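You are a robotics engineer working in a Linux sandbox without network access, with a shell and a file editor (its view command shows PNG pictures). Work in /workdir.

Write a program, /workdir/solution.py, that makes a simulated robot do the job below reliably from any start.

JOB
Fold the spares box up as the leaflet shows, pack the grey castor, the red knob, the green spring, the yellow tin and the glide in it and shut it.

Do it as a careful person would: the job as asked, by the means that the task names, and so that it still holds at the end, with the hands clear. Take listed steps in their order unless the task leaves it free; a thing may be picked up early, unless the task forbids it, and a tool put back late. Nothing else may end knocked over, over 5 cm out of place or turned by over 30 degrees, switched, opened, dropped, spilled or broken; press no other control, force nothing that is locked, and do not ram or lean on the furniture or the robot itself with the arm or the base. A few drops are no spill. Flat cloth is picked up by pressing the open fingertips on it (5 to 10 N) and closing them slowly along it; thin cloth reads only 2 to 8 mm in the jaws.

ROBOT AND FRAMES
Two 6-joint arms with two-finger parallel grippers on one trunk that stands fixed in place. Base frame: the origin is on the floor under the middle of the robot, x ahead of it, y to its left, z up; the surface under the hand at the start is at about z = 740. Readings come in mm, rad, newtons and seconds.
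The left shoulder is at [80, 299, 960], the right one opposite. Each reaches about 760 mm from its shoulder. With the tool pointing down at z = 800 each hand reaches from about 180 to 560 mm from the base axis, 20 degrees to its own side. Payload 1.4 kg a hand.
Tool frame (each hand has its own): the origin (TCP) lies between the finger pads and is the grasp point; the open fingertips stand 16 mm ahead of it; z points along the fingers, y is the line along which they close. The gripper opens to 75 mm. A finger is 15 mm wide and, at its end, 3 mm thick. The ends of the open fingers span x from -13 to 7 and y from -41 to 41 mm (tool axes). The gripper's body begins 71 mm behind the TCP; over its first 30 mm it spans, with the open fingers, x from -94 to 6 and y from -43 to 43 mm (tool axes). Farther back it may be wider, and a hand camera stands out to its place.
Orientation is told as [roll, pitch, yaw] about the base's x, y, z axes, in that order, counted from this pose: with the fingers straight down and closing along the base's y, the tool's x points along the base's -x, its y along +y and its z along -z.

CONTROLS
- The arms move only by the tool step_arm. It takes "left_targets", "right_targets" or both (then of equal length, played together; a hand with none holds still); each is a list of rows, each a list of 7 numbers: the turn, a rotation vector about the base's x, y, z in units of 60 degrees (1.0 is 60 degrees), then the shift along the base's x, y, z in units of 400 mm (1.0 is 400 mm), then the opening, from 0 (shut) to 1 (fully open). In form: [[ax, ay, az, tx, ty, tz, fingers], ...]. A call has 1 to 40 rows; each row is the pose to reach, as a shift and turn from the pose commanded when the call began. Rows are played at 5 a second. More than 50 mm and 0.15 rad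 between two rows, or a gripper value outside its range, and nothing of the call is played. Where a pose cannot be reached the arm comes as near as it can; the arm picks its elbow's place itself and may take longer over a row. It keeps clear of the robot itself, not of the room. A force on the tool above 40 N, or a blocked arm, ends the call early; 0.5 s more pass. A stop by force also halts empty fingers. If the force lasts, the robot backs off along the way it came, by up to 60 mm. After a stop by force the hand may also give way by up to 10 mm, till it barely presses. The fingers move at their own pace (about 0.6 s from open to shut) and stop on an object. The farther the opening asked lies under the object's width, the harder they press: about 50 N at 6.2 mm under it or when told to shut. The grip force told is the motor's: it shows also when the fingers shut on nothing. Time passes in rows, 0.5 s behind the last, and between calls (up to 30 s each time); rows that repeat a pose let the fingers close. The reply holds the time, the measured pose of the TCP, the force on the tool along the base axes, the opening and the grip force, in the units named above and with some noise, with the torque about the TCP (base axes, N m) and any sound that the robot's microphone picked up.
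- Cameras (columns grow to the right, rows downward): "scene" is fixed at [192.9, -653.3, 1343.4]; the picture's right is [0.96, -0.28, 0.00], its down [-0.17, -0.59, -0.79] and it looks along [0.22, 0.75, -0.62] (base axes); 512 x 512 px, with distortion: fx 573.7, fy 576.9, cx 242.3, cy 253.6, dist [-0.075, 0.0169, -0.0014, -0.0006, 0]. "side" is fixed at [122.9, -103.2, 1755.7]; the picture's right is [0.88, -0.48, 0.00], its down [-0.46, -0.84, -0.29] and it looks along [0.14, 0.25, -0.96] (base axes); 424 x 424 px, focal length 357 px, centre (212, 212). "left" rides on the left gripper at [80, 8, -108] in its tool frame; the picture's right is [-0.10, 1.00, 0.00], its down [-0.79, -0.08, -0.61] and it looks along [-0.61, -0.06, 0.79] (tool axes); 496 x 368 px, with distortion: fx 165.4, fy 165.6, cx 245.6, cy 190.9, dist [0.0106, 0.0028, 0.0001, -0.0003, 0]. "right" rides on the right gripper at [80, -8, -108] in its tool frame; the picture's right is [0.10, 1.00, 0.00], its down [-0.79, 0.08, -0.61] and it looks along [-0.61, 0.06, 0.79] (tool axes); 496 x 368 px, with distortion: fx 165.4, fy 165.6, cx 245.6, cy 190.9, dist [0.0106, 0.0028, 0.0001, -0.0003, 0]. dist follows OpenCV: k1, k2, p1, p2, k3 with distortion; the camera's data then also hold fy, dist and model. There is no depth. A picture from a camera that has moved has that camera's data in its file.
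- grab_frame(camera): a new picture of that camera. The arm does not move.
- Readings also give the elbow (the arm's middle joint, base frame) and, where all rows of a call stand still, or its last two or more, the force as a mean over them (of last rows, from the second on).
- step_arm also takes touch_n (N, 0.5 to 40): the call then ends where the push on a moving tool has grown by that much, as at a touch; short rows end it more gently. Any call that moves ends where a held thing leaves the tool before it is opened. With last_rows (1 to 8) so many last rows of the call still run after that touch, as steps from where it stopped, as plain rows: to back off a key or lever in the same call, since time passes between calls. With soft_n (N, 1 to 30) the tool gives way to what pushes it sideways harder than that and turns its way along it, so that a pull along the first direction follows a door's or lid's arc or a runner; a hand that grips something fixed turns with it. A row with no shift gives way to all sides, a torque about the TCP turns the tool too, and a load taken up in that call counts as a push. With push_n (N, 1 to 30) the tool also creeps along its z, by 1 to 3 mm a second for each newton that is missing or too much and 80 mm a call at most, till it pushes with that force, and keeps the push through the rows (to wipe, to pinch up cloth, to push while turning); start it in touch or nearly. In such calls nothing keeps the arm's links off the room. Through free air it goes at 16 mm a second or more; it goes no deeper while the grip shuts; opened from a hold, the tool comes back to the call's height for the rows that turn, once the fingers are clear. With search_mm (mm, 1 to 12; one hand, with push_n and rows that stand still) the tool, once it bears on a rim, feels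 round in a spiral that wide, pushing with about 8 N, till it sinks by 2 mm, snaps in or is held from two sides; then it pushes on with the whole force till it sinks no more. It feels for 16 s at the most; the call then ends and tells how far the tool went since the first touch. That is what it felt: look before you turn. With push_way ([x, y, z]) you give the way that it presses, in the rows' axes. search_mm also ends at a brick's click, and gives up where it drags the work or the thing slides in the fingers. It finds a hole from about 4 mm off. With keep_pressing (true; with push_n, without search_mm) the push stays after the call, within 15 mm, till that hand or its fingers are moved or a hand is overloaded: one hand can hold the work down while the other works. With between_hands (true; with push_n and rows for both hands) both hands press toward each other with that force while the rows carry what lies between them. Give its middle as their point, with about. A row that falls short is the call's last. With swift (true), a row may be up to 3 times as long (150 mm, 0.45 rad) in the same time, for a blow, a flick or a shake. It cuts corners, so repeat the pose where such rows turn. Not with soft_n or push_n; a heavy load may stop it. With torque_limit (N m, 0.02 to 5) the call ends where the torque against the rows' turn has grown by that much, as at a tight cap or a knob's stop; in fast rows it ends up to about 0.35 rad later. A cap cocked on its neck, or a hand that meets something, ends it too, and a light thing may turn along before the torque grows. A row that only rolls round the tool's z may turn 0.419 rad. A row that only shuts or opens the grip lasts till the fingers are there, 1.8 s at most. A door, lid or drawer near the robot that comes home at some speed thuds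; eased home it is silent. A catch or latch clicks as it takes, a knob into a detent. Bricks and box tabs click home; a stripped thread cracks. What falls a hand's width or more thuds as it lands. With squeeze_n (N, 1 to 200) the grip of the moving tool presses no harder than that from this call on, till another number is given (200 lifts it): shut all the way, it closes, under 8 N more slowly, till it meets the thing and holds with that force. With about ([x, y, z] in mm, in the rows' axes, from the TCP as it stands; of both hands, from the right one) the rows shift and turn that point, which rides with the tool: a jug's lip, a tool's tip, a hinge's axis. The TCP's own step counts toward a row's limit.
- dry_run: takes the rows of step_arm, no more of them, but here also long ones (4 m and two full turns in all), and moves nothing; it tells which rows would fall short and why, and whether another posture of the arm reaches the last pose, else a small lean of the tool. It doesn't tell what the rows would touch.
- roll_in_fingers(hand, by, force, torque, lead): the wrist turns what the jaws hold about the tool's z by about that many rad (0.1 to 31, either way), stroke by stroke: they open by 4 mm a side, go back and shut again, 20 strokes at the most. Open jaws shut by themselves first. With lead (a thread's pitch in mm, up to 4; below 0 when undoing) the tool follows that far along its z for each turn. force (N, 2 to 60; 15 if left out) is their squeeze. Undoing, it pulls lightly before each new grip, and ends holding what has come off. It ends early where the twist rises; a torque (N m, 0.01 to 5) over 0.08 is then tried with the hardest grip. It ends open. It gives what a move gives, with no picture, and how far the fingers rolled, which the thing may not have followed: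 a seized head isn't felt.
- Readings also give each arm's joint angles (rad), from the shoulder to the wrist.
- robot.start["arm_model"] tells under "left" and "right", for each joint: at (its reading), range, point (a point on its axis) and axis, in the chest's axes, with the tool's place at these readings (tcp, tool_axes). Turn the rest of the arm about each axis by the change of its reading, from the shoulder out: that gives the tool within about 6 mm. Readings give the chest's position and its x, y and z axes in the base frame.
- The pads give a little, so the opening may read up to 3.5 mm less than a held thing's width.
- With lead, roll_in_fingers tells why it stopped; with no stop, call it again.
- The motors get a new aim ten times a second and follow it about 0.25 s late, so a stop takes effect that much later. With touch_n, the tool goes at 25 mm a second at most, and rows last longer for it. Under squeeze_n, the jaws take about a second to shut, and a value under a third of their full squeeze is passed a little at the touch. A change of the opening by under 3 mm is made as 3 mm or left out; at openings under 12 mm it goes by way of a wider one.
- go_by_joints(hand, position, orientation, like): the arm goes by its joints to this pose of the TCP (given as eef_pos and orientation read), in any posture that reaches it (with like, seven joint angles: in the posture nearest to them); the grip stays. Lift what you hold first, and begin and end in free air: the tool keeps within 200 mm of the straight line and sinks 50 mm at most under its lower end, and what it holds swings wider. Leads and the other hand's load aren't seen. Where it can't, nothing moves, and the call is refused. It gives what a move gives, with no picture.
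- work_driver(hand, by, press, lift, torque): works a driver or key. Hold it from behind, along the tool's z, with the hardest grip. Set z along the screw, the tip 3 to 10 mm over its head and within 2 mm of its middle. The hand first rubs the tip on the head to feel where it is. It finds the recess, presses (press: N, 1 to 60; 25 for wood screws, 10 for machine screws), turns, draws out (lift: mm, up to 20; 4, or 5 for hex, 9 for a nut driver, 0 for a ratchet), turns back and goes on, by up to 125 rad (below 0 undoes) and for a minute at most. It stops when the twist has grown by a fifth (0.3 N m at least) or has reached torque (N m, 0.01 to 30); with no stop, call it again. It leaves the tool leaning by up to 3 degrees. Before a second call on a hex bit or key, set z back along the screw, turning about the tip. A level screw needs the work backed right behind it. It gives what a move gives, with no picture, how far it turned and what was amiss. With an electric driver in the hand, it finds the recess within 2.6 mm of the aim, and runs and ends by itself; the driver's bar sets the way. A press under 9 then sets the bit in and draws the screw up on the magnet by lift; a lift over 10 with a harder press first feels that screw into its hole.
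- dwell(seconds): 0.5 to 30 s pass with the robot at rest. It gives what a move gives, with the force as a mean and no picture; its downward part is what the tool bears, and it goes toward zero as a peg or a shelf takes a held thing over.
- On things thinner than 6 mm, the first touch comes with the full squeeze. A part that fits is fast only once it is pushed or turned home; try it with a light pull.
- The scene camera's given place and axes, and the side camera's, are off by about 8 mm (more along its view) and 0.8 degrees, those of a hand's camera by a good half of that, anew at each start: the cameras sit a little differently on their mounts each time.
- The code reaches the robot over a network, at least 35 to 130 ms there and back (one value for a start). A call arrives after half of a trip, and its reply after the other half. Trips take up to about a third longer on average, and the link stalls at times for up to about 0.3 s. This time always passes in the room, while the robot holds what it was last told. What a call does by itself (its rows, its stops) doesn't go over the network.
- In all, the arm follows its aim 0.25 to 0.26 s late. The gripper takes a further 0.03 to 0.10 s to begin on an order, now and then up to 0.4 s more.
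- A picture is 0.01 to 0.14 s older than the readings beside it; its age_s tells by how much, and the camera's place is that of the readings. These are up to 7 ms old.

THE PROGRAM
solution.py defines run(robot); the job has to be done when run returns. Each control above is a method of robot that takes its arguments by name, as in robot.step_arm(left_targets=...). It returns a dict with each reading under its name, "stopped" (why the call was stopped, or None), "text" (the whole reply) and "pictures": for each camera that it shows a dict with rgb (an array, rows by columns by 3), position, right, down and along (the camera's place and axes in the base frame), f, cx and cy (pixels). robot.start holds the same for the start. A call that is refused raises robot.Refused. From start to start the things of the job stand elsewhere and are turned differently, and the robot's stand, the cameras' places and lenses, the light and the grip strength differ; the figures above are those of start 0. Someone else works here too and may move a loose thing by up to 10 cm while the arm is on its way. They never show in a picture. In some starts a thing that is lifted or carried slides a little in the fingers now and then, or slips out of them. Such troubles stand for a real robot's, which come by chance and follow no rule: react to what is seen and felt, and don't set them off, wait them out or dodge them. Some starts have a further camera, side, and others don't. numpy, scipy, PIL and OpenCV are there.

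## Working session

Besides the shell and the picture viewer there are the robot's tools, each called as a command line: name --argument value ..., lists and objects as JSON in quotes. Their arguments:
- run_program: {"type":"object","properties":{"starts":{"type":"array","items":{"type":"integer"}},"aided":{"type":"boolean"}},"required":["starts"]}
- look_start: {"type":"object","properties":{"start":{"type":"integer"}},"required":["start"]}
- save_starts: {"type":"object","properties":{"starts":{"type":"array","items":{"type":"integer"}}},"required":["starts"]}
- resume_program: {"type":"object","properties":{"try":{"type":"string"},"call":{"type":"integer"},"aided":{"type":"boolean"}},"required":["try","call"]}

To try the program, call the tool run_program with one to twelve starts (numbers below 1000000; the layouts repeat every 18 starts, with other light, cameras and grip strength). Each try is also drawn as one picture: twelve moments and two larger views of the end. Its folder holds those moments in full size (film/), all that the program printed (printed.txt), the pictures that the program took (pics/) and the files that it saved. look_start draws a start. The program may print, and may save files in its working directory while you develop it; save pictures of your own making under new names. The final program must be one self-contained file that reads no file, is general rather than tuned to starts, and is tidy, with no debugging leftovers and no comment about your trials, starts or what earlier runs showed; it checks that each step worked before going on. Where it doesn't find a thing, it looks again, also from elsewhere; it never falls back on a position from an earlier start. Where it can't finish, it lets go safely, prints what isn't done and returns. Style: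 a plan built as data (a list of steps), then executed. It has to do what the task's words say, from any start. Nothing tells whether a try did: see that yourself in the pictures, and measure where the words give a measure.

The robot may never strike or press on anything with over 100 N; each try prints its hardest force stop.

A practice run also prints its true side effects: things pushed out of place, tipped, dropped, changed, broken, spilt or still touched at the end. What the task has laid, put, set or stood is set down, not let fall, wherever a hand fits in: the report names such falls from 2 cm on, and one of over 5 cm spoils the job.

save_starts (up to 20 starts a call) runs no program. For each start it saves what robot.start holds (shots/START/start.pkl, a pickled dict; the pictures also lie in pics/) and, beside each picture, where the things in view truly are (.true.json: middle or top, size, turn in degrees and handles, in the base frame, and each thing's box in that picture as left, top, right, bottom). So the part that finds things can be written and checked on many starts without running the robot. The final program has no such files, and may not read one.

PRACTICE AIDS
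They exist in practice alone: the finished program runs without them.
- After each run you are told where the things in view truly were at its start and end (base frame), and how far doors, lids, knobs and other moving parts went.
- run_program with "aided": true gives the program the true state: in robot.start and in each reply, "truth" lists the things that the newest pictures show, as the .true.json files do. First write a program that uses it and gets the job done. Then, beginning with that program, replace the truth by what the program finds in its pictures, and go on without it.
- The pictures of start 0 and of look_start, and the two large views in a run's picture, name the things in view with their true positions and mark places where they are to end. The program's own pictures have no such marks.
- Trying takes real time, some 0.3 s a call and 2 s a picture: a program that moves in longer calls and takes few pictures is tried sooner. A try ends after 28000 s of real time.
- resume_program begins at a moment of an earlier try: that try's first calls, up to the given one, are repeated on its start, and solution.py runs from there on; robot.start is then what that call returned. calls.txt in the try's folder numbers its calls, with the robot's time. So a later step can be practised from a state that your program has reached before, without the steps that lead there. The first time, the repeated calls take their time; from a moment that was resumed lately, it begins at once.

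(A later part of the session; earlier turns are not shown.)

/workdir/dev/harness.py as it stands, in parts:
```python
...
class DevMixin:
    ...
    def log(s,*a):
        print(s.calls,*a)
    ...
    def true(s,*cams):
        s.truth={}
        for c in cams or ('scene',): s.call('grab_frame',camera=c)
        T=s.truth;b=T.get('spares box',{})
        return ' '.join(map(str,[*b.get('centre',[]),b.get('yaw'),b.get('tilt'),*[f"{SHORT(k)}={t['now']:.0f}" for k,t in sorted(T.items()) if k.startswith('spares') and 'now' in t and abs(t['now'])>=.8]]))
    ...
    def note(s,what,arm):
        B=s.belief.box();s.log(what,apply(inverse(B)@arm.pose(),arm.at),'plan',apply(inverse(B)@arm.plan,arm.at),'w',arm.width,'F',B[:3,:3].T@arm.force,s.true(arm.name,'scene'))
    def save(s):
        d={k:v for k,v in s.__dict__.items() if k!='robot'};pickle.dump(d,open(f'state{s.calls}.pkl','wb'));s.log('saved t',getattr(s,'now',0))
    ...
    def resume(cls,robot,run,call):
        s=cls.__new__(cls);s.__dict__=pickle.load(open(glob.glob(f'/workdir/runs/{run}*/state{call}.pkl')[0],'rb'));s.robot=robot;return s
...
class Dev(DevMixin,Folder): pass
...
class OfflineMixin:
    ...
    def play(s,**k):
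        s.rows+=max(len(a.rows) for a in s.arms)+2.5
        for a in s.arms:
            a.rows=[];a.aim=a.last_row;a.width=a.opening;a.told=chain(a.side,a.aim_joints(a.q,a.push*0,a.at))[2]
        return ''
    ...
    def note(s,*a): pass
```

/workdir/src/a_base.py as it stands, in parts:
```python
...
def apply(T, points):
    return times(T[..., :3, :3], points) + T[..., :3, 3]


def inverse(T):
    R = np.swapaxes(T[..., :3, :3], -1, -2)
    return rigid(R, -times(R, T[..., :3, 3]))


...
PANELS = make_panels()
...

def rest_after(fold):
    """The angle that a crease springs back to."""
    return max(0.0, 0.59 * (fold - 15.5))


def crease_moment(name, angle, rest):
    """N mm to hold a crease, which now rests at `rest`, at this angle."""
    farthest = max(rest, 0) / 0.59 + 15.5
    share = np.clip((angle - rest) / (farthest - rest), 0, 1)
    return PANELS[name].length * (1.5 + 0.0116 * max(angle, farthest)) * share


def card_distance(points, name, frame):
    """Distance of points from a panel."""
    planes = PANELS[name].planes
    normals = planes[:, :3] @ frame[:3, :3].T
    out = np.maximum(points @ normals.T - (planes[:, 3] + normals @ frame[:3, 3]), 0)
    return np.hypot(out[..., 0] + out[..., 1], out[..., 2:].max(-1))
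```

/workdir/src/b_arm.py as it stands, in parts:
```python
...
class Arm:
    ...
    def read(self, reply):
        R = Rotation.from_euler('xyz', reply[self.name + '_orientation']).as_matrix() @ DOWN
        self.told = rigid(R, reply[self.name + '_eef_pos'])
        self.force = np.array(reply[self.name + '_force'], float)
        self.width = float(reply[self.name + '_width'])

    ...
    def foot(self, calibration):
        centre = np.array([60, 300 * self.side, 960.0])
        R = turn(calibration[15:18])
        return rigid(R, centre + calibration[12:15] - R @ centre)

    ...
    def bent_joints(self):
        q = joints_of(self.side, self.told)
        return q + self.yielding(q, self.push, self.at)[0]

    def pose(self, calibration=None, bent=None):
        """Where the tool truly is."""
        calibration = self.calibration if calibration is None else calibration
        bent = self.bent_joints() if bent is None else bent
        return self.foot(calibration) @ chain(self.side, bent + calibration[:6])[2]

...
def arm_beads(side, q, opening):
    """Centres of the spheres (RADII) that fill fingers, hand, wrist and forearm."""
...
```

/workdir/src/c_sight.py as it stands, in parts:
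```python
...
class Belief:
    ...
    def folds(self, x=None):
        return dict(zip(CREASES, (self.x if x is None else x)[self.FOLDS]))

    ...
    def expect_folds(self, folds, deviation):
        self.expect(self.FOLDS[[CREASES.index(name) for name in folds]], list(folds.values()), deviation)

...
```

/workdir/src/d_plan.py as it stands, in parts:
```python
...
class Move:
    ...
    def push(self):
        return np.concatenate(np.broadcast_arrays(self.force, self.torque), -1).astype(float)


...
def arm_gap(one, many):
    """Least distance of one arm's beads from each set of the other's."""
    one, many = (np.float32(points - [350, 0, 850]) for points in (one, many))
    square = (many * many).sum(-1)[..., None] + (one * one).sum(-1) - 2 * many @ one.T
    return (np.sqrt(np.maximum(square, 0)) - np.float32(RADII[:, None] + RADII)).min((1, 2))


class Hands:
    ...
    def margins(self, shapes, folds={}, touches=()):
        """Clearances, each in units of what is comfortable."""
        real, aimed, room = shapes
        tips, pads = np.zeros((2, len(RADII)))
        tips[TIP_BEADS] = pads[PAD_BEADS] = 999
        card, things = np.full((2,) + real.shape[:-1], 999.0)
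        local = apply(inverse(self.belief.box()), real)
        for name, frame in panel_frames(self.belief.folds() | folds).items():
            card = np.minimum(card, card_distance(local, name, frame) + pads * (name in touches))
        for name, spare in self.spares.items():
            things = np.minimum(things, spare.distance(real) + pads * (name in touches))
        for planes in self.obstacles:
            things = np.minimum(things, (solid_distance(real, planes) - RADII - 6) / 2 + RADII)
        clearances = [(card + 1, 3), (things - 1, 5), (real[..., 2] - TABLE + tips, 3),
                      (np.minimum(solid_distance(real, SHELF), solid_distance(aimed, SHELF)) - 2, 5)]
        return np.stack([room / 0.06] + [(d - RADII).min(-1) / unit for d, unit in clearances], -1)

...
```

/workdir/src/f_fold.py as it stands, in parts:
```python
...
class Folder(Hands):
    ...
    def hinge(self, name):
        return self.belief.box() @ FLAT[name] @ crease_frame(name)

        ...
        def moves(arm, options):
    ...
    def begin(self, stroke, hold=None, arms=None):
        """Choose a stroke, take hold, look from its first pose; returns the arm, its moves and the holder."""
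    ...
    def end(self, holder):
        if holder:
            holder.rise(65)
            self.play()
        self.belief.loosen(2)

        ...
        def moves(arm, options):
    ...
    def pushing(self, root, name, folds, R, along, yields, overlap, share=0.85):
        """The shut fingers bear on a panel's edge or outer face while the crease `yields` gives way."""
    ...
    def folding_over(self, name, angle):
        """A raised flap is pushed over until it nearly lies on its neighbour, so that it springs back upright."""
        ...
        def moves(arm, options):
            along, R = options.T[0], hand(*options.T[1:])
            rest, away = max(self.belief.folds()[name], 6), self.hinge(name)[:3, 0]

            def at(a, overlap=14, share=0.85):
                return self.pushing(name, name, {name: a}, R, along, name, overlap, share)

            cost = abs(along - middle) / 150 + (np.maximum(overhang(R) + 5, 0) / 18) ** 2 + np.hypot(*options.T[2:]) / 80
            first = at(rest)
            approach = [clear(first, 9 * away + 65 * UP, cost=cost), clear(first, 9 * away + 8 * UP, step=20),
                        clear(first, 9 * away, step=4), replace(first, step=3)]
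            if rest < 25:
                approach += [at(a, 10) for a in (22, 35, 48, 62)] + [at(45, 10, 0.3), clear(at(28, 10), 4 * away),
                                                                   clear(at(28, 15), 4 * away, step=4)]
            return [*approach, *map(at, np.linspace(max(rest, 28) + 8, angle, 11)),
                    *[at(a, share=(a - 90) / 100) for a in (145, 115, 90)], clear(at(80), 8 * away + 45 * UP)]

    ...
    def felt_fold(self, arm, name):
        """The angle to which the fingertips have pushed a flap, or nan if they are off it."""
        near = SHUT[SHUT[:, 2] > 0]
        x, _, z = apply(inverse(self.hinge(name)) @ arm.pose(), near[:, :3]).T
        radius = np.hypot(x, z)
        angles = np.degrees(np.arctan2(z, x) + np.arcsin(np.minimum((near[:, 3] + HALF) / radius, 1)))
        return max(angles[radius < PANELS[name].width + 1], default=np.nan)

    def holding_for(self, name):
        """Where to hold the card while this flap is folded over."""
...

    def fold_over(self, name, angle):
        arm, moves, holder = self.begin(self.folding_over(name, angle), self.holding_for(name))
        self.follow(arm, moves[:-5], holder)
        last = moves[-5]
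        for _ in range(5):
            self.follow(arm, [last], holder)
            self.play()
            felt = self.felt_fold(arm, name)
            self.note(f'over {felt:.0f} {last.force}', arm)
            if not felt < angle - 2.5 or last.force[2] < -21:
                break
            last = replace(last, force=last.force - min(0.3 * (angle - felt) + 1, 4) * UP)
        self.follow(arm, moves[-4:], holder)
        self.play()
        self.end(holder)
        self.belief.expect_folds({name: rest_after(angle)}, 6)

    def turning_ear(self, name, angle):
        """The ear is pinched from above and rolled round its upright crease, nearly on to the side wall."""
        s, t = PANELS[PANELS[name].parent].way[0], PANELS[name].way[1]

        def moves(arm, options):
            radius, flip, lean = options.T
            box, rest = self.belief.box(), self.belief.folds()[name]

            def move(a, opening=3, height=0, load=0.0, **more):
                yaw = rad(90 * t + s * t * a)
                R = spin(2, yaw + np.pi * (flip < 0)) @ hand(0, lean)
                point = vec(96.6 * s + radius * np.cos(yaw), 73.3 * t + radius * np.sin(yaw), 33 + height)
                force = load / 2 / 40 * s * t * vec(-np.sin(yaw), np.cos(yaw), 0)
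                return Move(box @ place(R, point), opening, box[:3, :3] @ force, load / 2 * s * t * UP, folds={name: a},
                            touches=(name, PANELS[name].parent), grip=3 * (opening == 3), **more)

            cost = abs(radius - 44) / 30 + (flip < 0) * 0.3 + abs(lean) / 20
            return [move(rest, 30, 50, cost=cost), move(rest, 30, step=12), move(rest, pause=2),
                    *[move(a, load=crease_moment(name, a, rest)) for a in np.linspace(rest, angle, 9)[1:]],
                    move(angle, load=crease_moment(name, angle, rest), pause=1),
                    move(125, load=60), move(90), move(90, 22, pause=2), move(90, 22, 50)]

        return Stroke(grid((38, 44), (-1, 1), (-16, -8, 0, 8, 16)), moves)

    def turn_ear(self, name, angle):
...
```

resume_program --try "028_start4" --call 39 --aided true

```text
start 4: the program crashed; ended at 99 s after 6 calls; force stops 1, the hardest at 40 N; side effects: spares pack is still touched; spares pack right side is still touched; spares pack left side is still touched; picture: runs/030_start4/film.png
truly, at the start (base frame, mm): spares box middle [380.0, -38.0, 741.0], turned 2.0 degrees; grey castor middle [300.0, -300.0, 760.0], turned -85.0 degrees; spares box inside top [380.0, -37.0, 743.0], turned 2.0 degrees; red knob middle [263.0, -222.0, 756.0], turned -17.0 degrees; green spring middle [606.0, -134.0, 753.0], turned 162.0 degrees; yellow tin middle [490.0, 369.0, 751.0], turned 37.0 degrees; glide middle [667.0, 225.0, 760.0], turned 63.0 degrees; spares box wall top middle [386.0, -171.0, 741.0], turned to -0.0 degrees (shut 90.0, open 0.0); spares box front wall middle [384.0, -142.0, 741.0], turned to -0.0 degrees (shut 90.0, open 0.0); spares box inner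 wall middle [387.0, -201.0, 741.0], turned to -0.0 degrees (shut 90.0, open 0.0); spares box left front ear middle [262.0, -146.0, 741.0], turned to -0.0 degrees (shut 90.0, open 0.0); grey castor wheels middle [277.0, -302.0, 760.0], turned to -0.0 degrees (shut 0.0, open 360.0); spares box right front ear middle [507.0, -136.0, 741.0], turned to -0.0 degrees (shut 90.0, open 0.0); spares box left side middle [257.0, -43.0, 741.0], turned to 0.0 degrees (shut 90.0, open 0.0); spares box left lid wing middle [260.0, 162.0, 741.0], turned to 0.0 degrees (shut 90.0, open 0.0); spares box lid middle [373.0, 163.0, 741.0], turned to 0.0 degrees (shut 90.0, open 0.0)
truly, at the end (base frame, mm): spares box middle [383.0, -38.0, 741.0], turned 3.0 degrees; grey castor middle [300.0, -300.0, 760.0], turned -85.0 degrees; spares box inside top [383.0, -37.0, 743.0], turned 3.0 degrees; red knob middle [263.0, -222.0, 756.0], turned -17.0 degrees; green spring middle [606.0, -134.0, 753.0], turned 162.0 degrees; yellow tin middle [490.0, 369.0, 751.0], turned 37.0 degrees; glide middle [667.0, 225.0, 760.0], turned 63.0 degrees; spares box left side middle [296.0, -42.0, 767.0], turned to 109.4 degrees (shut 90.0, open 0.0); spares box back wall middle [379.0, 65.0, 741.0], turned to -0.0 degrees (shut 90.0, open 0.0); spares box left front ear middle [300.0, -145.0, 767.0], turned to -0.9 degrees (shut 90.0, open 0.0); spares box left back ear middle [291.0, 60.0, 767.0], turned to -0.9 degrees (shut 90.0, open 0.0); spares box right side middle [486.0, -34.0, 767.0], turned to 75.3 degrees (shut 90.0, open 0.0); spares box right back ear middle [487.0, 69.0, 766.0], turned to -10.2 degrees (shut 90.0, open 0.0); spares box front wall middle [388.0, -142.0, 741.0], turned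 to 0.0 degrees (shut 90.0, open 0.0); spares box lid middle [374.0, 163.0, 742.0], turned to 0.0 degrees (shut 90.0, open 0.0); spares box wall top middle [389.0, -171.0, 741.0], turned to -0.0 degrees (shut 90.0, open 0.0)
truly, parts that move: spares box wall top turns from 90 (shut) to 0 (open) degrees: -0 at the start, -0 to -0 on the way, -0 at the end; spares box front wall turns from 90 (shut) to 0 (open) degrees: -0 at the start, -0 to -0 on the way, 0 at the end; spares box inner wall turns from 90 (shut) to 0 (open) degrees: -0 at the start, -0 to -0 on the way, -0 at the end; spares box left front ear turns from 90 (shut) to 0 (open) degrees: -0 at the start, -7.9 to -0 on the way, -0.9 at the end; grey castor wheels turns from 0 (shut) to 360 (open) degrees: -0 at the start, -0 to -0 on the way, -0 at the end; spares box right front ear turns from 90 (shut) to 0 (open) degrees: -0 at the start, -10.2 to -0 on the way, -10.2 at the end; spares box left side turns from 90 (shut) to 0 (open) degrees: 0 at the start, 0 to 138.6 on the way, 109.4 at the end; spares box left lid wing turns from 90 (shut) to 0 (open) degrees: 0 at the start, 0 to 0 on the way, 0 at the end
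39 choose 3.44 ('right', array([  0., -90.,   0., -20.]), array([ -5.,  30., -45., -20., -28.])) 1.6s
45 !! stopped in row 1 (right hand): the force on the tool passed its limit at 40 N (the readings are from after the stop); the commanded pose is now the measured one ['stopped in row 1 (right hand): the force on the tool passed its limit at 40 N (the readings are from after the stop); the commanded pose is now the measured one']
Traceback (most recent call last):
  File "solution.py", line 6, in run
    J.fold_over(n,168);J.log('folded',J.true('left','right','scene'));J.save()
    ~~~~~~~~~~~^^^^^^^
  File "/workdir/src/f_fold.py", line 188, in fold_over
    self.play()
    ~~~~~~~~~^^
  File "/workdir/src/d_plan.py", line 90, in play
    raise Trouble(f'a move was cut short: {reply["stopped"] or "out of reach"}')
a_base.Trouble: a move was cut short: stopped in row 1 (right hand): the force on the tool passed its limit at 40 N (the readings are from after the stop); the commanded pose is now the measured one
```

```bash
cd /workdir; cat > tmp/end.py <<'E'
import cv2,glob,numpy as np,sys
r=sorted(glob.glob(f'/workdir/runs/{sys.argv[1]}*'))[-1]
im=cv2.imread(r+'/film.png')[600:,640:]
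fs=sorted(glob.glob(r+'/film/*'));k=[int(i) for i in sys.argv[2].split(',')] if len(sys.argv)>2 else [-1]
def crop(f):
    a=cv2.imread(f);a=((a/255.)**.7*255).astype('u1');return cv2.resize(a[110:350,200:440],(400,400),interpolation=cv2.INTER_CUBIC)
cv2.imwrite('/workdir/tmp/a.png',np.hstack([crop(fs[i]) for i in k]+[((im[:,40:610]/255.)**.7*255).astype('u1')]))
E
python3 tmp/end.py 030 -3,-1
```

```text
(no output)
```

View /workdir/tmp/a.png

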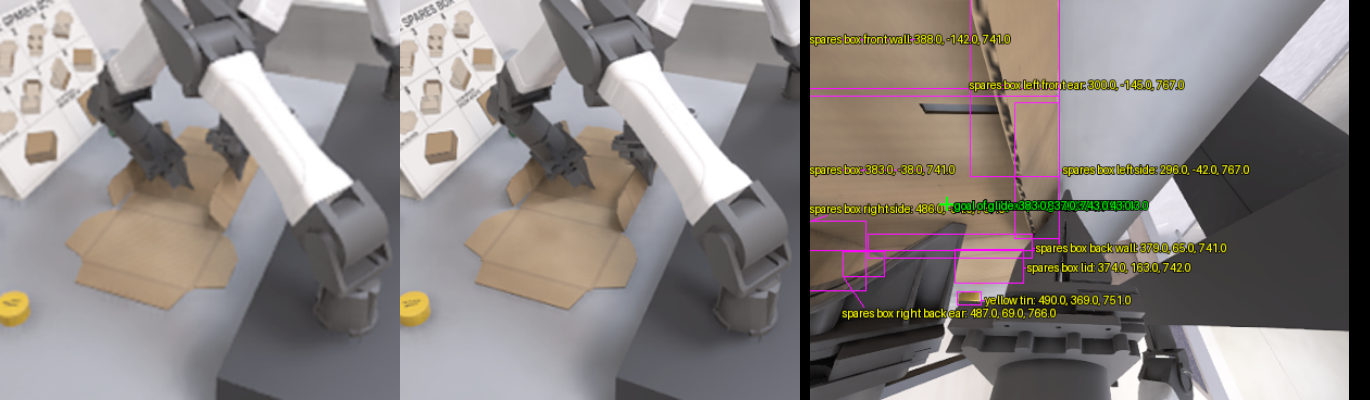

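```bash
cd /workdir; cat >> dev/harness.py <<'E'
class Slow:
    """plays each move of a stroke in a call of its own and prints what is felt"""
    every=2;watch=None
    def follow(s,arm,moves,holder=None):
        if not holder: return super().follow(arm,moves,holder)
        for k in range(0,len(moves),s.every):
            super().follow(arm,moves[k:k+s.every],holder);s.play()
            B=s.belief.box();tip=lambda a:apply(inverse(B)@a.pose(),a.at);bead=lambda a:apply(a.foot(a.calibration),arm_beads(a.side,a.bent_joints()+a.calibration[:6],a.width))
            m=moves[k:k+s.every][-1]
            s.log([round(v) for v in m.folds.values()],tip(arm),tip(arm)-apply(inverse(B)@arm.plan,arm.at),'F',-B[:3,:3].T@arm.force,B[:3,:3].T@arm.push[:3],'H',tip(holder),'gap %.0f'%arm_gap(bead(arm),bead(holder)[None])[0],s.true('scene').split(' ',5)[-1])
E
cat > solution.py <<'E'
import sys; sys.path.insert(0,'/workdir/dev')
from harness import *
class X(Slow,Dev): pass
def run(robot):
    J=X.resume(robot,'028',39);J.belief.expect_folds({'right side':78},2)
    for n in ('left side',):
        J.fold_over(n,168);J.log('folded',J.true('left','right','scene'));J.save()
E
```

```text
(no output)
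```

resume_program --try "028_start4" --call 39 --aided true

```text
start 4: the program ran to its end; ended at 118 s after 50 calls; force stops 0; side effects: none; picture: runs/031_start4/film.png
truly, at the start (base frame, mm): spares box middle [380.0, -38.0, 741.0], turned 2.0 degrees; grey castor middle [300.0, -300.0, 760.0], turned -85.0 degrees; spares box inside top [380.0, -37.0, 743.0], turned 2.0 degrees; red knob middle [263.0, -222.0, 756.0], turned -17.0 degrees; green spring middle [606.0, -134.0, 753.0], turned 162.0 degrees; yellow tin middle [490.0, 369.0, 751.0], turned 37.0 degrees; glide middle [667.0, 225.0, 760.0], turned 63.0 degrees; spares box wall top middle [386.0, -171.0, 741.0], turned to -0.0 degrees (shut 90.0, open 0.0); spares box front wall middle [384.0, -142.0, 741.0], turned to -0.0 degrees (shut 90.0, open 0.0); spares box inner wall middle [387.0, -201.0, 741.0], turned to -0.0 degrees (shut 90.0, open 0.0); spares box left front ear middle [262.0, -146.0, 741.0], turned to -0.0 degrees (shut 90.0, open 0.0); grey castor wheels middle [277.0, -302.0, 760.0], turned to -0.0 degrees (shut 0.0, open 360.0); spares box right front ear middle [507.0, -136.0, 741.0], turned to -0.0 degrees (shut 90.0, open 0.0); spares box left side middle [257.0, -43.0, 741.0], turned to 0.0 degrees (shut 90.0, open 0.0); spares box left lid wing middle [260.0, 162.0, 741.0], turned to 0.0 degrees (shut 90.0, open 0.0); spares box lid middle [373.0, 163.0, 741.0], turned to 0.0 degrees (shut 90.0, open 0.0)
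truly, at the end (base frame, mm): spares box middle [381.0, -39.0, 741.0], turned 2.0 degrees; grey castor middle [300.0, -300.0, 760.0], turned -85.0 degrees; spares box inside top [381.0, -37.0, 743.0], turned 2.0 degrees; red knob middle [263.0, -222.0, 756.0], turned -17.0 degrees; green spring middle [606.0, -134.0, 753.0], turned 162.0 degrees; yellow tin middle [490.0, 369.0, 751.0], turned 37.0 degrees; glide middle [667.0, 225.0, 760.0], turned 63.0 degrees; spares box left side middle [285.0, -42.0, 768.0], turned to 92.2 degrees (shut 90.0, open 0.0); spares box back wall middle [377.0, 65.0, 742.0], turned to 0.1 degrees (shut 90.0, open 0.0); spares box left front ear middle [269.0, -138.0, 769.0], turned to -41.7 degrees (shut 90.0, open 0.0); spares box left back ear middle [262.0, 52.0, 769.0], turned to -41.7 degrees (shut 90.0, open 0.0); spares box right side middle [484.0, -35.0, 767.0], turned to 75.9 degrees (shut 90.0, open 0.0); spares box right back ear middle [485.0, 68.0, 766.0], turned to -10.2 degrees (shut 90.0, open 0.0); spares box front wall middle [385.0, -142.0, 742.0], turned to 0.0 degrees (shut 90.0, open 0.0); spares box lid middle [373.0, 163.0, 742.0], turned to -0.1 degrees (shut 90.0, open 0.0); spares box right front ear middle [492.0, -136.0, 766.0], turned to -10.2 degrees (shut 90.0, open 0.0)
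truly, parts that move: spares box wall top turns from 90 (shut) to 0 (open) degrees: -0 at the start, -0 to -0 on the way, -0 at the end; spares box front wall turns from 90 (shut) to 0 (open) degrees: -0 at the start, -0 to -0 on the way, 0 at the end; spares box inner wall turns from 90 (shut) to 0 (open) degrees: -0 at the start, -0 to -0 on the way, -0 at the end; spares box left front ear turns from 90 (shut) to 0 (open) degrees: -0 at the start, -78.9 to -0 on the way, -41.7 at the end; grey castor wheels turns from 0 (shut) to 360 (open) degrees: -0 at the start, -0 to -0 on the way, -0 at the end; spares box right front ear turns from 90 (shut) to 0 (open) degrees: -0 at the start, -10.2 to -0 on the way, -10.2 at the end; spares box left side turns from 90 (shut) to 0 (open) degrees: 0 at the start, 0 to 161.5 on the way, 92.2 at the end; spares box left lid wing turns from 90 (shut) to 0 (open) degrees: 0 at the start, 0 to 0 on the way, 0 at the end
] F [ 8.3  2.4 -1.3] [ 9.4  0.  -0.9] H [-6.  31.   6.3] gap 90 Lside=47 Rbe=-10 Rside=77
57 [62] [-122.3    0.9   36.4] [6.4 0.9 2.4] F [3.5 0.3 2.1] [ 6.4 -0.  -0.6] H [-5.1 30.5  7. ] gap 76 Lside=72 Rbe=-10 Rside=77
59 [89] [-96.1   0.6  40.6] [ 9.3  0.6 -0. ] F [5.7 0.1 1.8] [ 8.3  0.  -1.7] H [-5.9 30.9  6.5] gap 59 Lside=101 Rbe=-10 Rside=77
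61 [115] [-80.6   0.5  36.2] [ 3.8  0.5 -2.9] F [ 8.7  2.  -1.7] [ 7.4  0.  -5.8] H [-5.1 30.5  6.8] gap 50 Lside=125 Rbe=-10 Rside=77
63 [142] [-73.9   0.8  30.6] [-5.3  0.8  1.3] F [ 6.5  0.5 -9.4] [ 4.5  0.  -9.4] H [-4.6 30.4  7.1] gap 41 Lbe=-7 Lfe=-7 Lside=138 Rbe=-10 Rside=76
65 [155] [-71.9   0.6  28. ] [-9.1  0.6  6.1] F [  4.5   0.7 -17. ] [  2.4   0.  -10.7] H [-4.8 30.5  6.9] gap 36 Lbe=-17 Lfe=-17 Lside=143 Rbe=-10 Rside=76
67 [168] [-70.    0.7  26. ] [-11.4   0.7  12.7] F [  2.5   2.3 -22.9] [ -0.2  -0.  -11.5] H [-6.  29.7  6.9] gap 33 Lbe=-29 Lfe=-29 Lside=148 Rbe=-10 Rside=76
69 over 144 [ -0.2  -0.  -11.5] [-70.    0.7  26. ] plan [-58.5  -0.   13.3] w 0.0 F [-2.5 -2.3 22.9] 381.0 -39.0 741.0 2.0 0 Lbe=-33 Lfe=-33 Lside=149 Rbe=-10 Rside=76
71 [168] [-66.    0.7  20. ] [-7.5  0.7  6.7] F [  1.3   2.  -24.4] [ -0.2  -0.  -15.5] H [-6.  29.8  6.9] gap 28 Lbe=-73 Lfe=-73 Lside=160 Rbe=-10 Rside=76
73 over 155 [ -0.2  -0.  -15.5] [-66.    0.7  20. ] plan [-58.5  -0.   13.3] w 0.0 F [-1.3 -2.  24.4] 381.0 -38.0 741.0 2.0 0 Lbe=-76 Lfe=-77 Lside=161 Rbe=-10 Rside=76
75 [168] [-67.3   0.5  17.1] [-8.8  0.5  3.8] F [  1.8   2.3 -27.1] [ -0.2  -0.  -19.5] H [-5.9 29.7  6.9] gap 27 Lbe=-78 Lfe=-78 Lside=161 Rbe=-10 Rside=76
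77 over 159 [ -0.2  -0.  -19.5] [-67.3   0.5  17.1] plan [-58.5  -0.   13.3] w 0.0 F [-1.8 -2.3 27.1] 381.0 -38.0 741.0 2.0 0 Lbe=-79 Lfe=-79 Lside=161 Rbe=-10 Rside=76
79 [168] [-69.3  -1.3  15. ] [-10.7  -1.3   1.8] F [  3.8   2.5 -30.5] [ -0.2  -0.  -23.2] H [-5.9 29.8  6.9] gap 27 Lbe=-79 Lfe=-79 Lside=162 Rbe=-10 Rside=76
81 over 161 [ -0.2  -0.  -23.2] [-69.3  -1.3  15. ] plan [-58.5  -0.   13.3] w 0.0 F [-3.8 -2.5 30.5] 381.0 -38.0 741.0 2.0 0 Lbe=-79 Lfe=-79 Lside=162 Rbe=-10 Rside=76
83 [115] [-83.2   0.4  35.7] [ 1.3  0.4 -3.5] F [-0.9 -1.4  0.2] [ 2.2 -0.  -1.7] H [-5.  30.6  6.9] gap 52 Lbe=-42 Lfe=-42 Lside=123 Rbe=-10 Rside=76
85 [80] [-121.3   -1.3   84. ] [ 0.2 -1.3 -0.6] F [-1.7  1.2  1.2] [0. 0. 0.] H [-6.1 29.9  7. ] gap 68 Lbe=-42 Lfe=-42 Lside=92 Rbe=-10 Rside=76
89 folded 381.0 -39.0 741.0 2.0 0 Lbe=-42 Lfe=-42 Lside=92 Rbe=-10 Rfe=-10 Rside=76
89 saved t 117.3
```

```bash
cd /workdir; python3 - <<'E'
s=open('src/a_base.py').read()
i=s.index('def rest_after');j=s.index('def card_distance')
s=s[:i]+'''def rest_after(fold):
    """The angle that a crease springs back to."""
    return max(0.0, 0.59 * (fold - 15.5), fold - 69)


def crease_moment(name, angle, rest):
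    """N mm to hold a crease, which now rests at `rest`, at this angle."""
    farthest = min(max(rest, 0) / 0.59 + 15.5, max(rest, 0) + 69)
    share = np.clip((angle - rest) / (farthest - rest), 0, 1)
    ears = np.interp(angle, [130, 150], [0, 230]) if name.endswith('side') else 0  # their roots meet the walls
    return PANELS[name].length * (1.5 + 0.0116 * max(angle, farthest)) * share + ears


'''+s[j:]
open('src/a_base.py','w').write(s)
s=open('src/d_plan.py').read()
s=s.replace("clearances = [(card + 1, 3)","clearances = [(card - 1, 5)")
open('src/d_plan.py','w').write(s)
s=open('src/f_fold.py').read()
i=s.index("    def fold_over(");j=s.index("    def turning_ear")
s=s[:i]+'''    def fold_over(self, name, angle):
        arm, moves, holder = self.begin(self.folding_over(name, angle), self.holding_for(name))
        self.follow(arm, moves[:-6], holder)
        self.play()
        R, tip = inverse(self.hinge(name))[:3, :3] @ arm.plan[:3, :3], apply(inverse(self.hinge(name)) @ arm.plan, TIP)
        felt, share = self.felt_fold(arm, name), 0.95
        for _ in range(8):
            self.note(f'over {felt:.0f} {arm.push[:3]}', arm)
            if not felt < angle - 2:
                break
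            move = self.pushing(name, name, {name: min(felt + 9, angle + 2)}, R, tip[1], name, 14, share)
            self.follow(arm, [replace(move, pause=1)], holder)
            self.play()
            before, felt = felt, self.felt_fold(arm, name)
            share = min(share + 0.12 * (felt < before + 4), 1.35)
        self.follow(arm, moves[-4:], holder)
        self.play()
        self.end(holder)
        self.belief.expect_folds({name: rest_after(angle + 4)}, 6)

'''+s[j:]
s=s.replace("*map(at, np.linspace(max(rest, 28) + 8, angle, 11)),","*map(at, np.linspace(max(rest, 28) + 8, angle - 20, 9)), at(angle - 10), at(angle),")
s=s.replace("for a in (145, 115, 90)]","for a in (135, 112, 90)]")
open('src/f_fold.py','w').write(s)
E
cat > solution.py <<'E'
import sys; sys.path.insert(0,'/workdir/dev')
from harness import *
def run(robot):
    J=Dev.resume(robot,'031',89);J.belief.expect_folds({'right side':78,'left side':92,'left front ear':-42,'left back ear':-42,'right front ear':-10,'right back ear':-10},2)
    for n in ('right side',):
        J.fold_over(n,152);J.log('folded',J.true('left','right','scene'));J.save()
    J.belief.expect_folds({'right front ear':-30,'right back ear':-30},8)
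    for n in ('right front ear','right back ear','left front ear','left back ear'):
        try: J.turn_ear(n,160)
        except Trouble as e: print(e);continue
        J.log('ear',J.true('left','right','scene'));J.save()
E
```

```text
(no output)
```

resume_program --try "031_start4" --call 89 --aided true

```text
start 4: the program ran to its end; ended at 257 s after 69 calls; force stops 0; side effects: none; picture: runs/032_start4/film.png
truly, at the start (base frame, mm): spares box middle [380.0, -38.0, 741.0], turned 2.0 degrees; grey castor middle [300.0, -300.0, 760.0], turned -85.0 degrees; spares box inside top [380.0, -37.0, 743.0], turned 2.0 degrees; red knob middle [263.0, -222.0, 756.0], turned -17.0 degrees; green spring middle [606.0, -134.0, 753.0], turned 162.0 degrees; yellow tin middle [490.0, 369.0, 751.0], turned 37.0 degrees; glide middle [667.0, 225.0, 760.0], turned 63.0 degrees; spares box wall top middle [386.0, -171.0, 741.0], turned to -0.0 degrees (shut 90.0, open 0.0); spares box front wall middle [384.0, -142.0, 741.0], turned to -0.0 degrees (shut 90.0, open 0.0); spares box inner wall middle [387.0, -201.0, 741.0], turned to -0.0 degrees (shut 90.0, open 0.0); spares box left front ear middle [262.0, -146.0, 741.0], turned to -0.0 degrees (shut 90.0, open 0.0); grey castor wheels middle [277.0, -302.0, 760.0], turned to -0.0 degrees (shut 0.0, open 360.0); spares box right front ear middle [507.0, -136.0, 741.0], turned to -0.0 degrees (shut 90.0, open 0.0); spares box left side middle [257.0, -43.0, 741.0], turned to 0.0 degrees (shut 90.0, open 0.0); spares box left lid wing middle [260.0, 162.0, 741.0], turned to 0.0 degrees (shut 90.0, open 0.0); spares box lid middle [373.0, 163.0, 741.0], turned to 0.0 degrees (shut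 90.0, open 0.0)
truly, at the end (base frame, mm): spares box middle [386.0, -35.0, 742.0], turned 1.0 degrees; grey castor middle [300.0, -300.0, 760.0], turned -85.0 degrees; spares box inside top [386.0, -34.0, 743.0], turned 1.0 degrees; red knob middle [263.0, -222.0, 756.0], turned -17.0 degrees; green spring middle [606.0, -134.0, 753.0], turned 162.0 degrees; yellow tin middle [490.0, 369.0, 751.0], turned 37.0 degrees; glide middle [667.0, 225.0, 760.0], turned 63.0 degrees; spares box left back ear middle [317.0, 39.0, 769.0], turned to 86.3 degrees (shut 90.0, open 0.0); spares box lid middle [384.0, 166.0, 741.0], turned to 0.2 degrees (shut 90.0, open 0.0); spares box left side middle [289.0, -36.0, 768.0], turned to 88.8 degrees (shut 90.0, open 0.0); spares box right lid wing middle [496.0, 170.0, 742.0], turned to 0.2 degrees (shut 90.0, open 0.0); spares box back wall middle [385.0, 68.0, 742.0], turned to -0.3 degrees (shut 90.0, open 0.0); spares box right back ear middle [453.0, 41.0, 768.0], turned to 84.6 degrees (shut 90.0, open 0.0); spares box lid flap middle [383.0, 259.0, 742.0], turned to 0.0 degrees (shut 90.0, open 0.0); spares box left lid wing middle [272.0, 168.0, 742.0], turned to 0.1 degrees (shut 90.0, open 0.0); spares box right side middle [482.0, -34.0, 768.0], turned to 89.9 degrees (shut 90.0, open 0.0)
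truly, parts that move: spares box wall top turns from 90 (shut) to 0 (open) degrees: -0 at the start, -0 to -0 on the way, 0 at the end; spares box front wall turns from 90 (shut) to 0 (open) degrees: -0 at the start, -0 to 0.6 on the way, 0 at the end; spares box inner wall turns from 90 (shut) to 0 (open) degrees: -0 at the start, -0 to -0 on the way, -0 at the end; spares box left front ear turns from 90 (shut) to 0 (open) degrees: -0 at the start, -78.9 to -0 on the way, -41.6 at the end; grey castor wheels turns from 0 (shut) to 360 (open) degrees: -0 at the start, -0 to -0 on the way, -0 at the end; spares box right front ear turns from 90 (shut) to 0 (open) degrees: -0 at the start, -43.2 to 150.2 on the way, 82.3 at the end; spares box left side turns from 90 (shut) to 0 (open) degrees: 0 at the start, 0 to 161.5 on the way, 88.8 at the end; spares box left lid wing turns from 90 (shut) to 0 (open) degrees: 0 at the start, 0 to 0.1 on the way, 0.1 at the end
89 choose 1.3 ('right', array([  0., -60.,   0.,  20.]), array([-25.,   0., -90.,  20.,   0.])) 1.5s
97 over 139 [-5.8 -0.2 -8.2] [75.7 -0.3 24.6] plan [73.6 -0.  33.6] w 0.0 F [ 8.6 -0.3  6.4] 381.0 -39.0 741.0 2.0 0 Lbe=-42 Lfe=-42 Lside=92 Rbe=-18 Rfe=-18 Rside=142
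100 over 146 [ -5.8  -0.2 -16.8] [71.8 -0.8 22.1] plan [64.9 -0.  24.7] w 0.0 F [ 5.  -3.2 18.5] 381.0 -39.0 741.0 2.0 0 Lbe=-42 Lfe=-42 Lside=92 Rbe=-28 Rfe=-28 Rside=147
103 over 147 [ -4.1  -0.2 -17.5] [71.3 -0.7 21.7] plan [62.7 -0.  21.4] w 0.0 F [ 4.5 -3.3 18.7] 381.0 -38.0 741.0 2.0 0 Lbe=-42 Lfe=-42 Lside=92 Rbe=-32 Rfe=-32 Rside=148
106 over 148 [ -4.6  -0.2 -19.7] [70.8 -0.7 21.2] plan [62.7 -0.  21.4] w 0.0 F [ 2.2 -4.  21.5] 381.0 -38.0 741.0 2.0 0 Lbe=-42 Lfe=-42 Lside=92 Rbe=-41 Rfe=-42 Rside=150
109 over 148 [ -5.1  -0.2 -21.9] [70.7 -0.3 21. ] plan [62.7 -0.  21.4] w 0.0 F [ 6.7 -4.  23.4] 381.0 -38.0 741.0 2.0 0 Lbe=-42 Lfe=-42 Lside=92 Rbe=-47 Rfe=-43 Rside=152
112 over 152 [ -5.7  -0.2 -24.1] [69.7 -0.3 19.4] plan [62.7 -0.  21.4] w 0.0 F [ 7.8 -2.7 25.8] 381.0 -38.0 741.0 2.0 0 Lbe=-42 Lfe=-42 Lside=92 Rbe=-48 Rfe=-43 Rside=152
117 folded 381.0 -38.0 741.0 2.0 0 Lbe=-42 Lfe=-42 Lside=92 Rbe=-23 Rfe=-21 Rside=89
117 saved t 150.4
117 choose 1.29 ('right', array([44., -1.,  0.]), array([  0.,  40.,  45.,   0., -28.])) 0.7s
126 turned [ 76.  -38.3  31.5] plan [ 81.6 -32.   33. ] w 2.6 F [-0.  -3.2  0.2] 381.0 -39.0 741.0 2.0 0 Lbe=-42 Lside=92 Rbe=-23 Rfe=150 Rside=90
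131 ear 381.0 -39.0 741.0 2.0 0 Lbe=-42 Lside=92 Rbe=-23 Rfe=82 Rside=90
131 saved t 189.7
131 choose 1.31 ('left', array([44., -1.,  0.]), array([  0., -40., -45.,   0.,  28.])) 0.9s
139 turned [80.9 31.9 30.7] plan [81.6 32.  33. ] w 2.4 F [-1.6  2.8 -1.2] 385.0 -36.0 742.0 1.0 1 Lfe=-42 Lside=92 Rbe=155 Rfe=83 Rside=92
144 ear 386.0 -35.0 742.0 1.0 0 Lfe=-42 Lside=92 Rbe=85 Rfe=82 Rside=90
144 saved t 220.8
144 choose inf None 0.0s
no room for the hands
144 choose 3.49 ('right', array([44.,  1.,  8.]), array([ 50., 165.,  90., -20., -28.])) 0.6s
153 turned [-81.7  29.4  32.1] plan [-81.6  32.   33. ] w 2.0 F [3.6 2.3 0.3] 386.0 -35.0 742.0 1.0 1 Lbe=161 Lfe=-42 Lside=90 Rbe=85
158 ear 386.0 -35.0 742.0 1.0 0 Lbe=86 Lside=89 Rbe=85 Rside=90
158 saved t 256.6
```

```bash
cd /workdir && ls && wc -l src/*.py dev/*.py && cat src/a_base.py
```

```text
dev
pics
runs
shots
solution.py
src
start0
tmp
  184 src/a_base.py
  210 src/b_arm.py
  227 src/c_sight.py
  225 src/d_plan.py
  235 src/f_fold.py
  176 dev/core.py
   28 dev/exp1.py
   23 dev/exp2.py
   80 dev/harness.py
   39 dev/kin.py
  103 dev/lib.py
   25 dev/ops.py
   14 dev/shape.py
  116 dev/vis.py
 1685 total
"""Folds the spares box as its leaflet shows, packs the five spares and shuts it.

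Lengths are mm, forces N, angles of creases degrees. The box frame has its origin on the table
under the middle of the base, x towards a side wall and y towards the lid.
"""
import itertools
from dataclasses import dataclass, field, replace

import cv2
import numpy as np
from scipy.spatial.transform import Rotation

TABLE = 740.0
UP = np.array([0.0, 0.0, 1.0])
rad = np.radians


class Trouble(Exception):
    """A step did not go as planned."""


# ---------------------------------------------------------------- geometry

def spin(axis, angle):
    """Rotation(s) about the x (0), y (1) or z (2) axis."""
    c, s = np.cos(angle), np.sin(angle)
    i, j = (axis + 1) % 3, (axis + 2) % 3
    R = np.zeros(np.shape(angle) + (3, 3))
    R[..., axis, axis] = 1
    R[..., i, i], R[..., i, j], R[..., j, i], R[..., j, j] = c, -s, s, c
    return R


def turn(vector):
    return cv2.Rodrigues(np.array(vector, float))[0]


def rotvec(R):
    return Rotation.from_matrix(R).as_rotvec()


def vec(x, y, z):
    return np.stack(np.broadcast_arrays(x, y, z), -1).astype(float)


def times(R, v):
    return (R @ np.asarray(v, float)[..., None])[..., 0]


def rigid(R=np.eye(3), p=(0, 0, 0)):
    T = np.zeros(np.broadcast_shapes(R.shape[:-2], np.shape(p)[:-1]) + (4, 4))
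    T[..., :3, :3], T[..., :3, 3], T[..., 3, 3] = R, p, 1
    return T


def shift(x, y, z):
    return rigid(p=vec(x, y, z))


def apply(T, points):
    return times(T[..., :3, :3], points) + T[..., :3, 3]


def inverse(T):
    R = np.swapaxes(T[..., :3, :3], -1, -2)
    return rigid(R, -times(R, T[..., :3, 3]))


def nudge(x):
    return rigid(turn(x[3:6]), x[:3])


def gap(A, B):
    """Distance and angle between two poses."""
    return np.linalg.norm(B[:3, 3] - A[:3, 3]), np.linalg.norm(rotvec(B[:3, :3] @ A[:3, :3].T))


def blend(A, B, u):
    R = turn(u * rotvec(B[:3, :3] @ A[:3, :3].T)) @ A[:3, :3]
    return rigid(R, A[:3, 3] + u * (B[:3, 3] - A[:3, 3]))


def wrap(angle):
    return (angle + np.pi) % (2 * np.pi) - np.pi


def grid(*axes):
    return np.array(list(itertools.product(*axes)), float)


# ---------------------------------------------------------------- the blank

HALF = 1.5  # half the thickness of the card


@dataclass
class Panel:
    """A convex piece of card; it lies `way` from its crease, which is `offset` from the origin."""
    parent: str
    way: tuple
    offset: float
    corners: np.ndarray

    def __post_init__(self):
        V = np.array(self.corners, float)
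        if np.sum(V[:, 0] * np.roll(V[:, 1], -1) - V[:, 1] * np.roll(V[:, 0], -1)) < 0:
            V = V[::-1]
        self.corners = V
        sides = np.roll(V, -1, 0) - V
        lengths = np.hypot(*sides.T)
        sides = sides / lengths[:, None]
        normals = vec(sides[:, 1], -sides[:, 0], 0)
        self.planes = np.vstack([[0, 0, 1, HALF], [0, 0, -1, HALF],
                                 np.c_[normals, np.sum(normals[:, :2] * V, 1)]])
        self.edge_points = np.array([[*(a + d * t), z, *d, 0] for a, d, n in zip(V, sides, lengths)
                                     for t in np.arange(min(5, n / 2), n - 1, 6) for z in (HALF, -HALF)])
        self.width = (V @ self.way).max() - self.offset
        self.length = np.ptp(V @ self.way[::-1])


def make_panels():
    def band(x0, y0, x1, y1):
        return [(x0, y0), (x1, y1), (-x1, y1), (-x0, y0)]

    panels = {'base': Panel('', (0, 0), 0, band(96.6, -76.5, 96.6, 76.5)),
              'front': Panel('base', (0, -1), 76.5, band(96.6, -76.5, 96.6, -129.5)),
              'top': Panel('front', (0, -1), 129.5, band(93.8, -129.5, 93.8, -136.6)),
              'inner': Panel('top', (0, -1), 136.6, band(93.8, -136.6, 90.9, -189.2)),
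              'back': Panel('base', (0, 1), 76.5, band(96.6, 76.5, 96.6, 129.5)),
              'lid': Panel('back', (0, 1), 129.5, band(92.9, 129.5, 92.9, 273.4)),
              'flap': Panel('lid', (0, 1), 272.5, band(87.2, 273.4, 75.4, 317.2))}
    tab = np.array([(36, -189.2), (36, -192.1), (68, -192.1), (68, -189.2)])
    side = np.array([(96.6, -73.3), (149.8, -73.3), (149.8, 73.3), (96.6, 73.3)])
    ear = np.array([(99.5, 73.3), (147.9, 73.3), (147.9, 113.9), (138, 133.7), (99.5, 133.7)])
    wing = np.array([(92.9, 135.5), (107, 141.3), (122, 157.7), (137, 185.3), (137, 248.7), (92.9, 266.2)])
    for s, name in ((1, 'right '), (-1, 'left ')):
        panels[name + 'tab'] = Panel('inner', (0, -1), 189.2, tab * [s, 1])
        panels[name + 'side'] = Panel('base', (s, 0), 96.6, side * [s, 1])
        panels[name + 'back ear'] = Panel(name + 'side', (0, 1), 73.3, ear * [s, 1])
        panels[name + 'front ear'] = Panel(name + 'side', (0, -1), 73.3, ear * [s, -1])
        panels[name + 'wing'] = Panel('lid', (s, 0), 92, wing * [s, 1])
    return panels


PANELS = make_panels()
CREASES = [name for name in PANELS if name != 'base' and not name.endswith('tab')]


def panel_frames(folds):
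    """For each panel, the map from the flat blank (z = 0 in mid card) to the box frame."""
    frames = {'base': shift(0, 0, HALF)}
    for name, panel in list(PANELS.items())[1:]:
        x, y = panel.way
        hinge = vec(x, y, 0) * panel.offset
        R = turn(vec(y, -x, 0) * rad(folds.get(name, 0.0)))
        frames[name] = frames[panel.parent] @ rigid(R, hinge - R @ hinge)
    return frames


def crease_frame(name):
    """On the flat blank: origin on the panel's crease, x along the panel, z up."""
    x = vec(*PANELS[name].way, 0)
    return rigid(np.c_[x, np.cross(UP, x), UP], x * PANELS[name].offset)


def rest_after(fold):
    """The angle that a crease springs back to."""
    return max(0.0, 0.59 * (fold - 15.5), fold - 69)


def crease_moment(name, angle, rest):
    """N mm to hold a crease, which now rests at `rest`, at this angle."""
    farthest = min(max(rest, 0) / 0.59 + 15.5, max(rest, 0) + 69)
    share = np.clip((angle - rest) / (farthest - rest), 0, 1)
    ears = np.interp(angle, [130, 150], [0, 230]) if name.endswith('side') else 0  # their roots meet the walls
    return PANELS[name].length * (1.5 + 0.0116 * max(angle, farthest)) * share + ears


def card_distance(points, name, frame):
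    """Distance of points from a panel."""
    planes = PANELS[name].planes
    normals = planes[:, :3] @ frame[:3, :3].T
    out = np.maximum(points @ normals.T - (planes[:, 3] + normals @ frame[:3, 3]), 0)
    return np.hypot(out[..., 0] + out[..., 1], out[..., 2:].max(-1))
```

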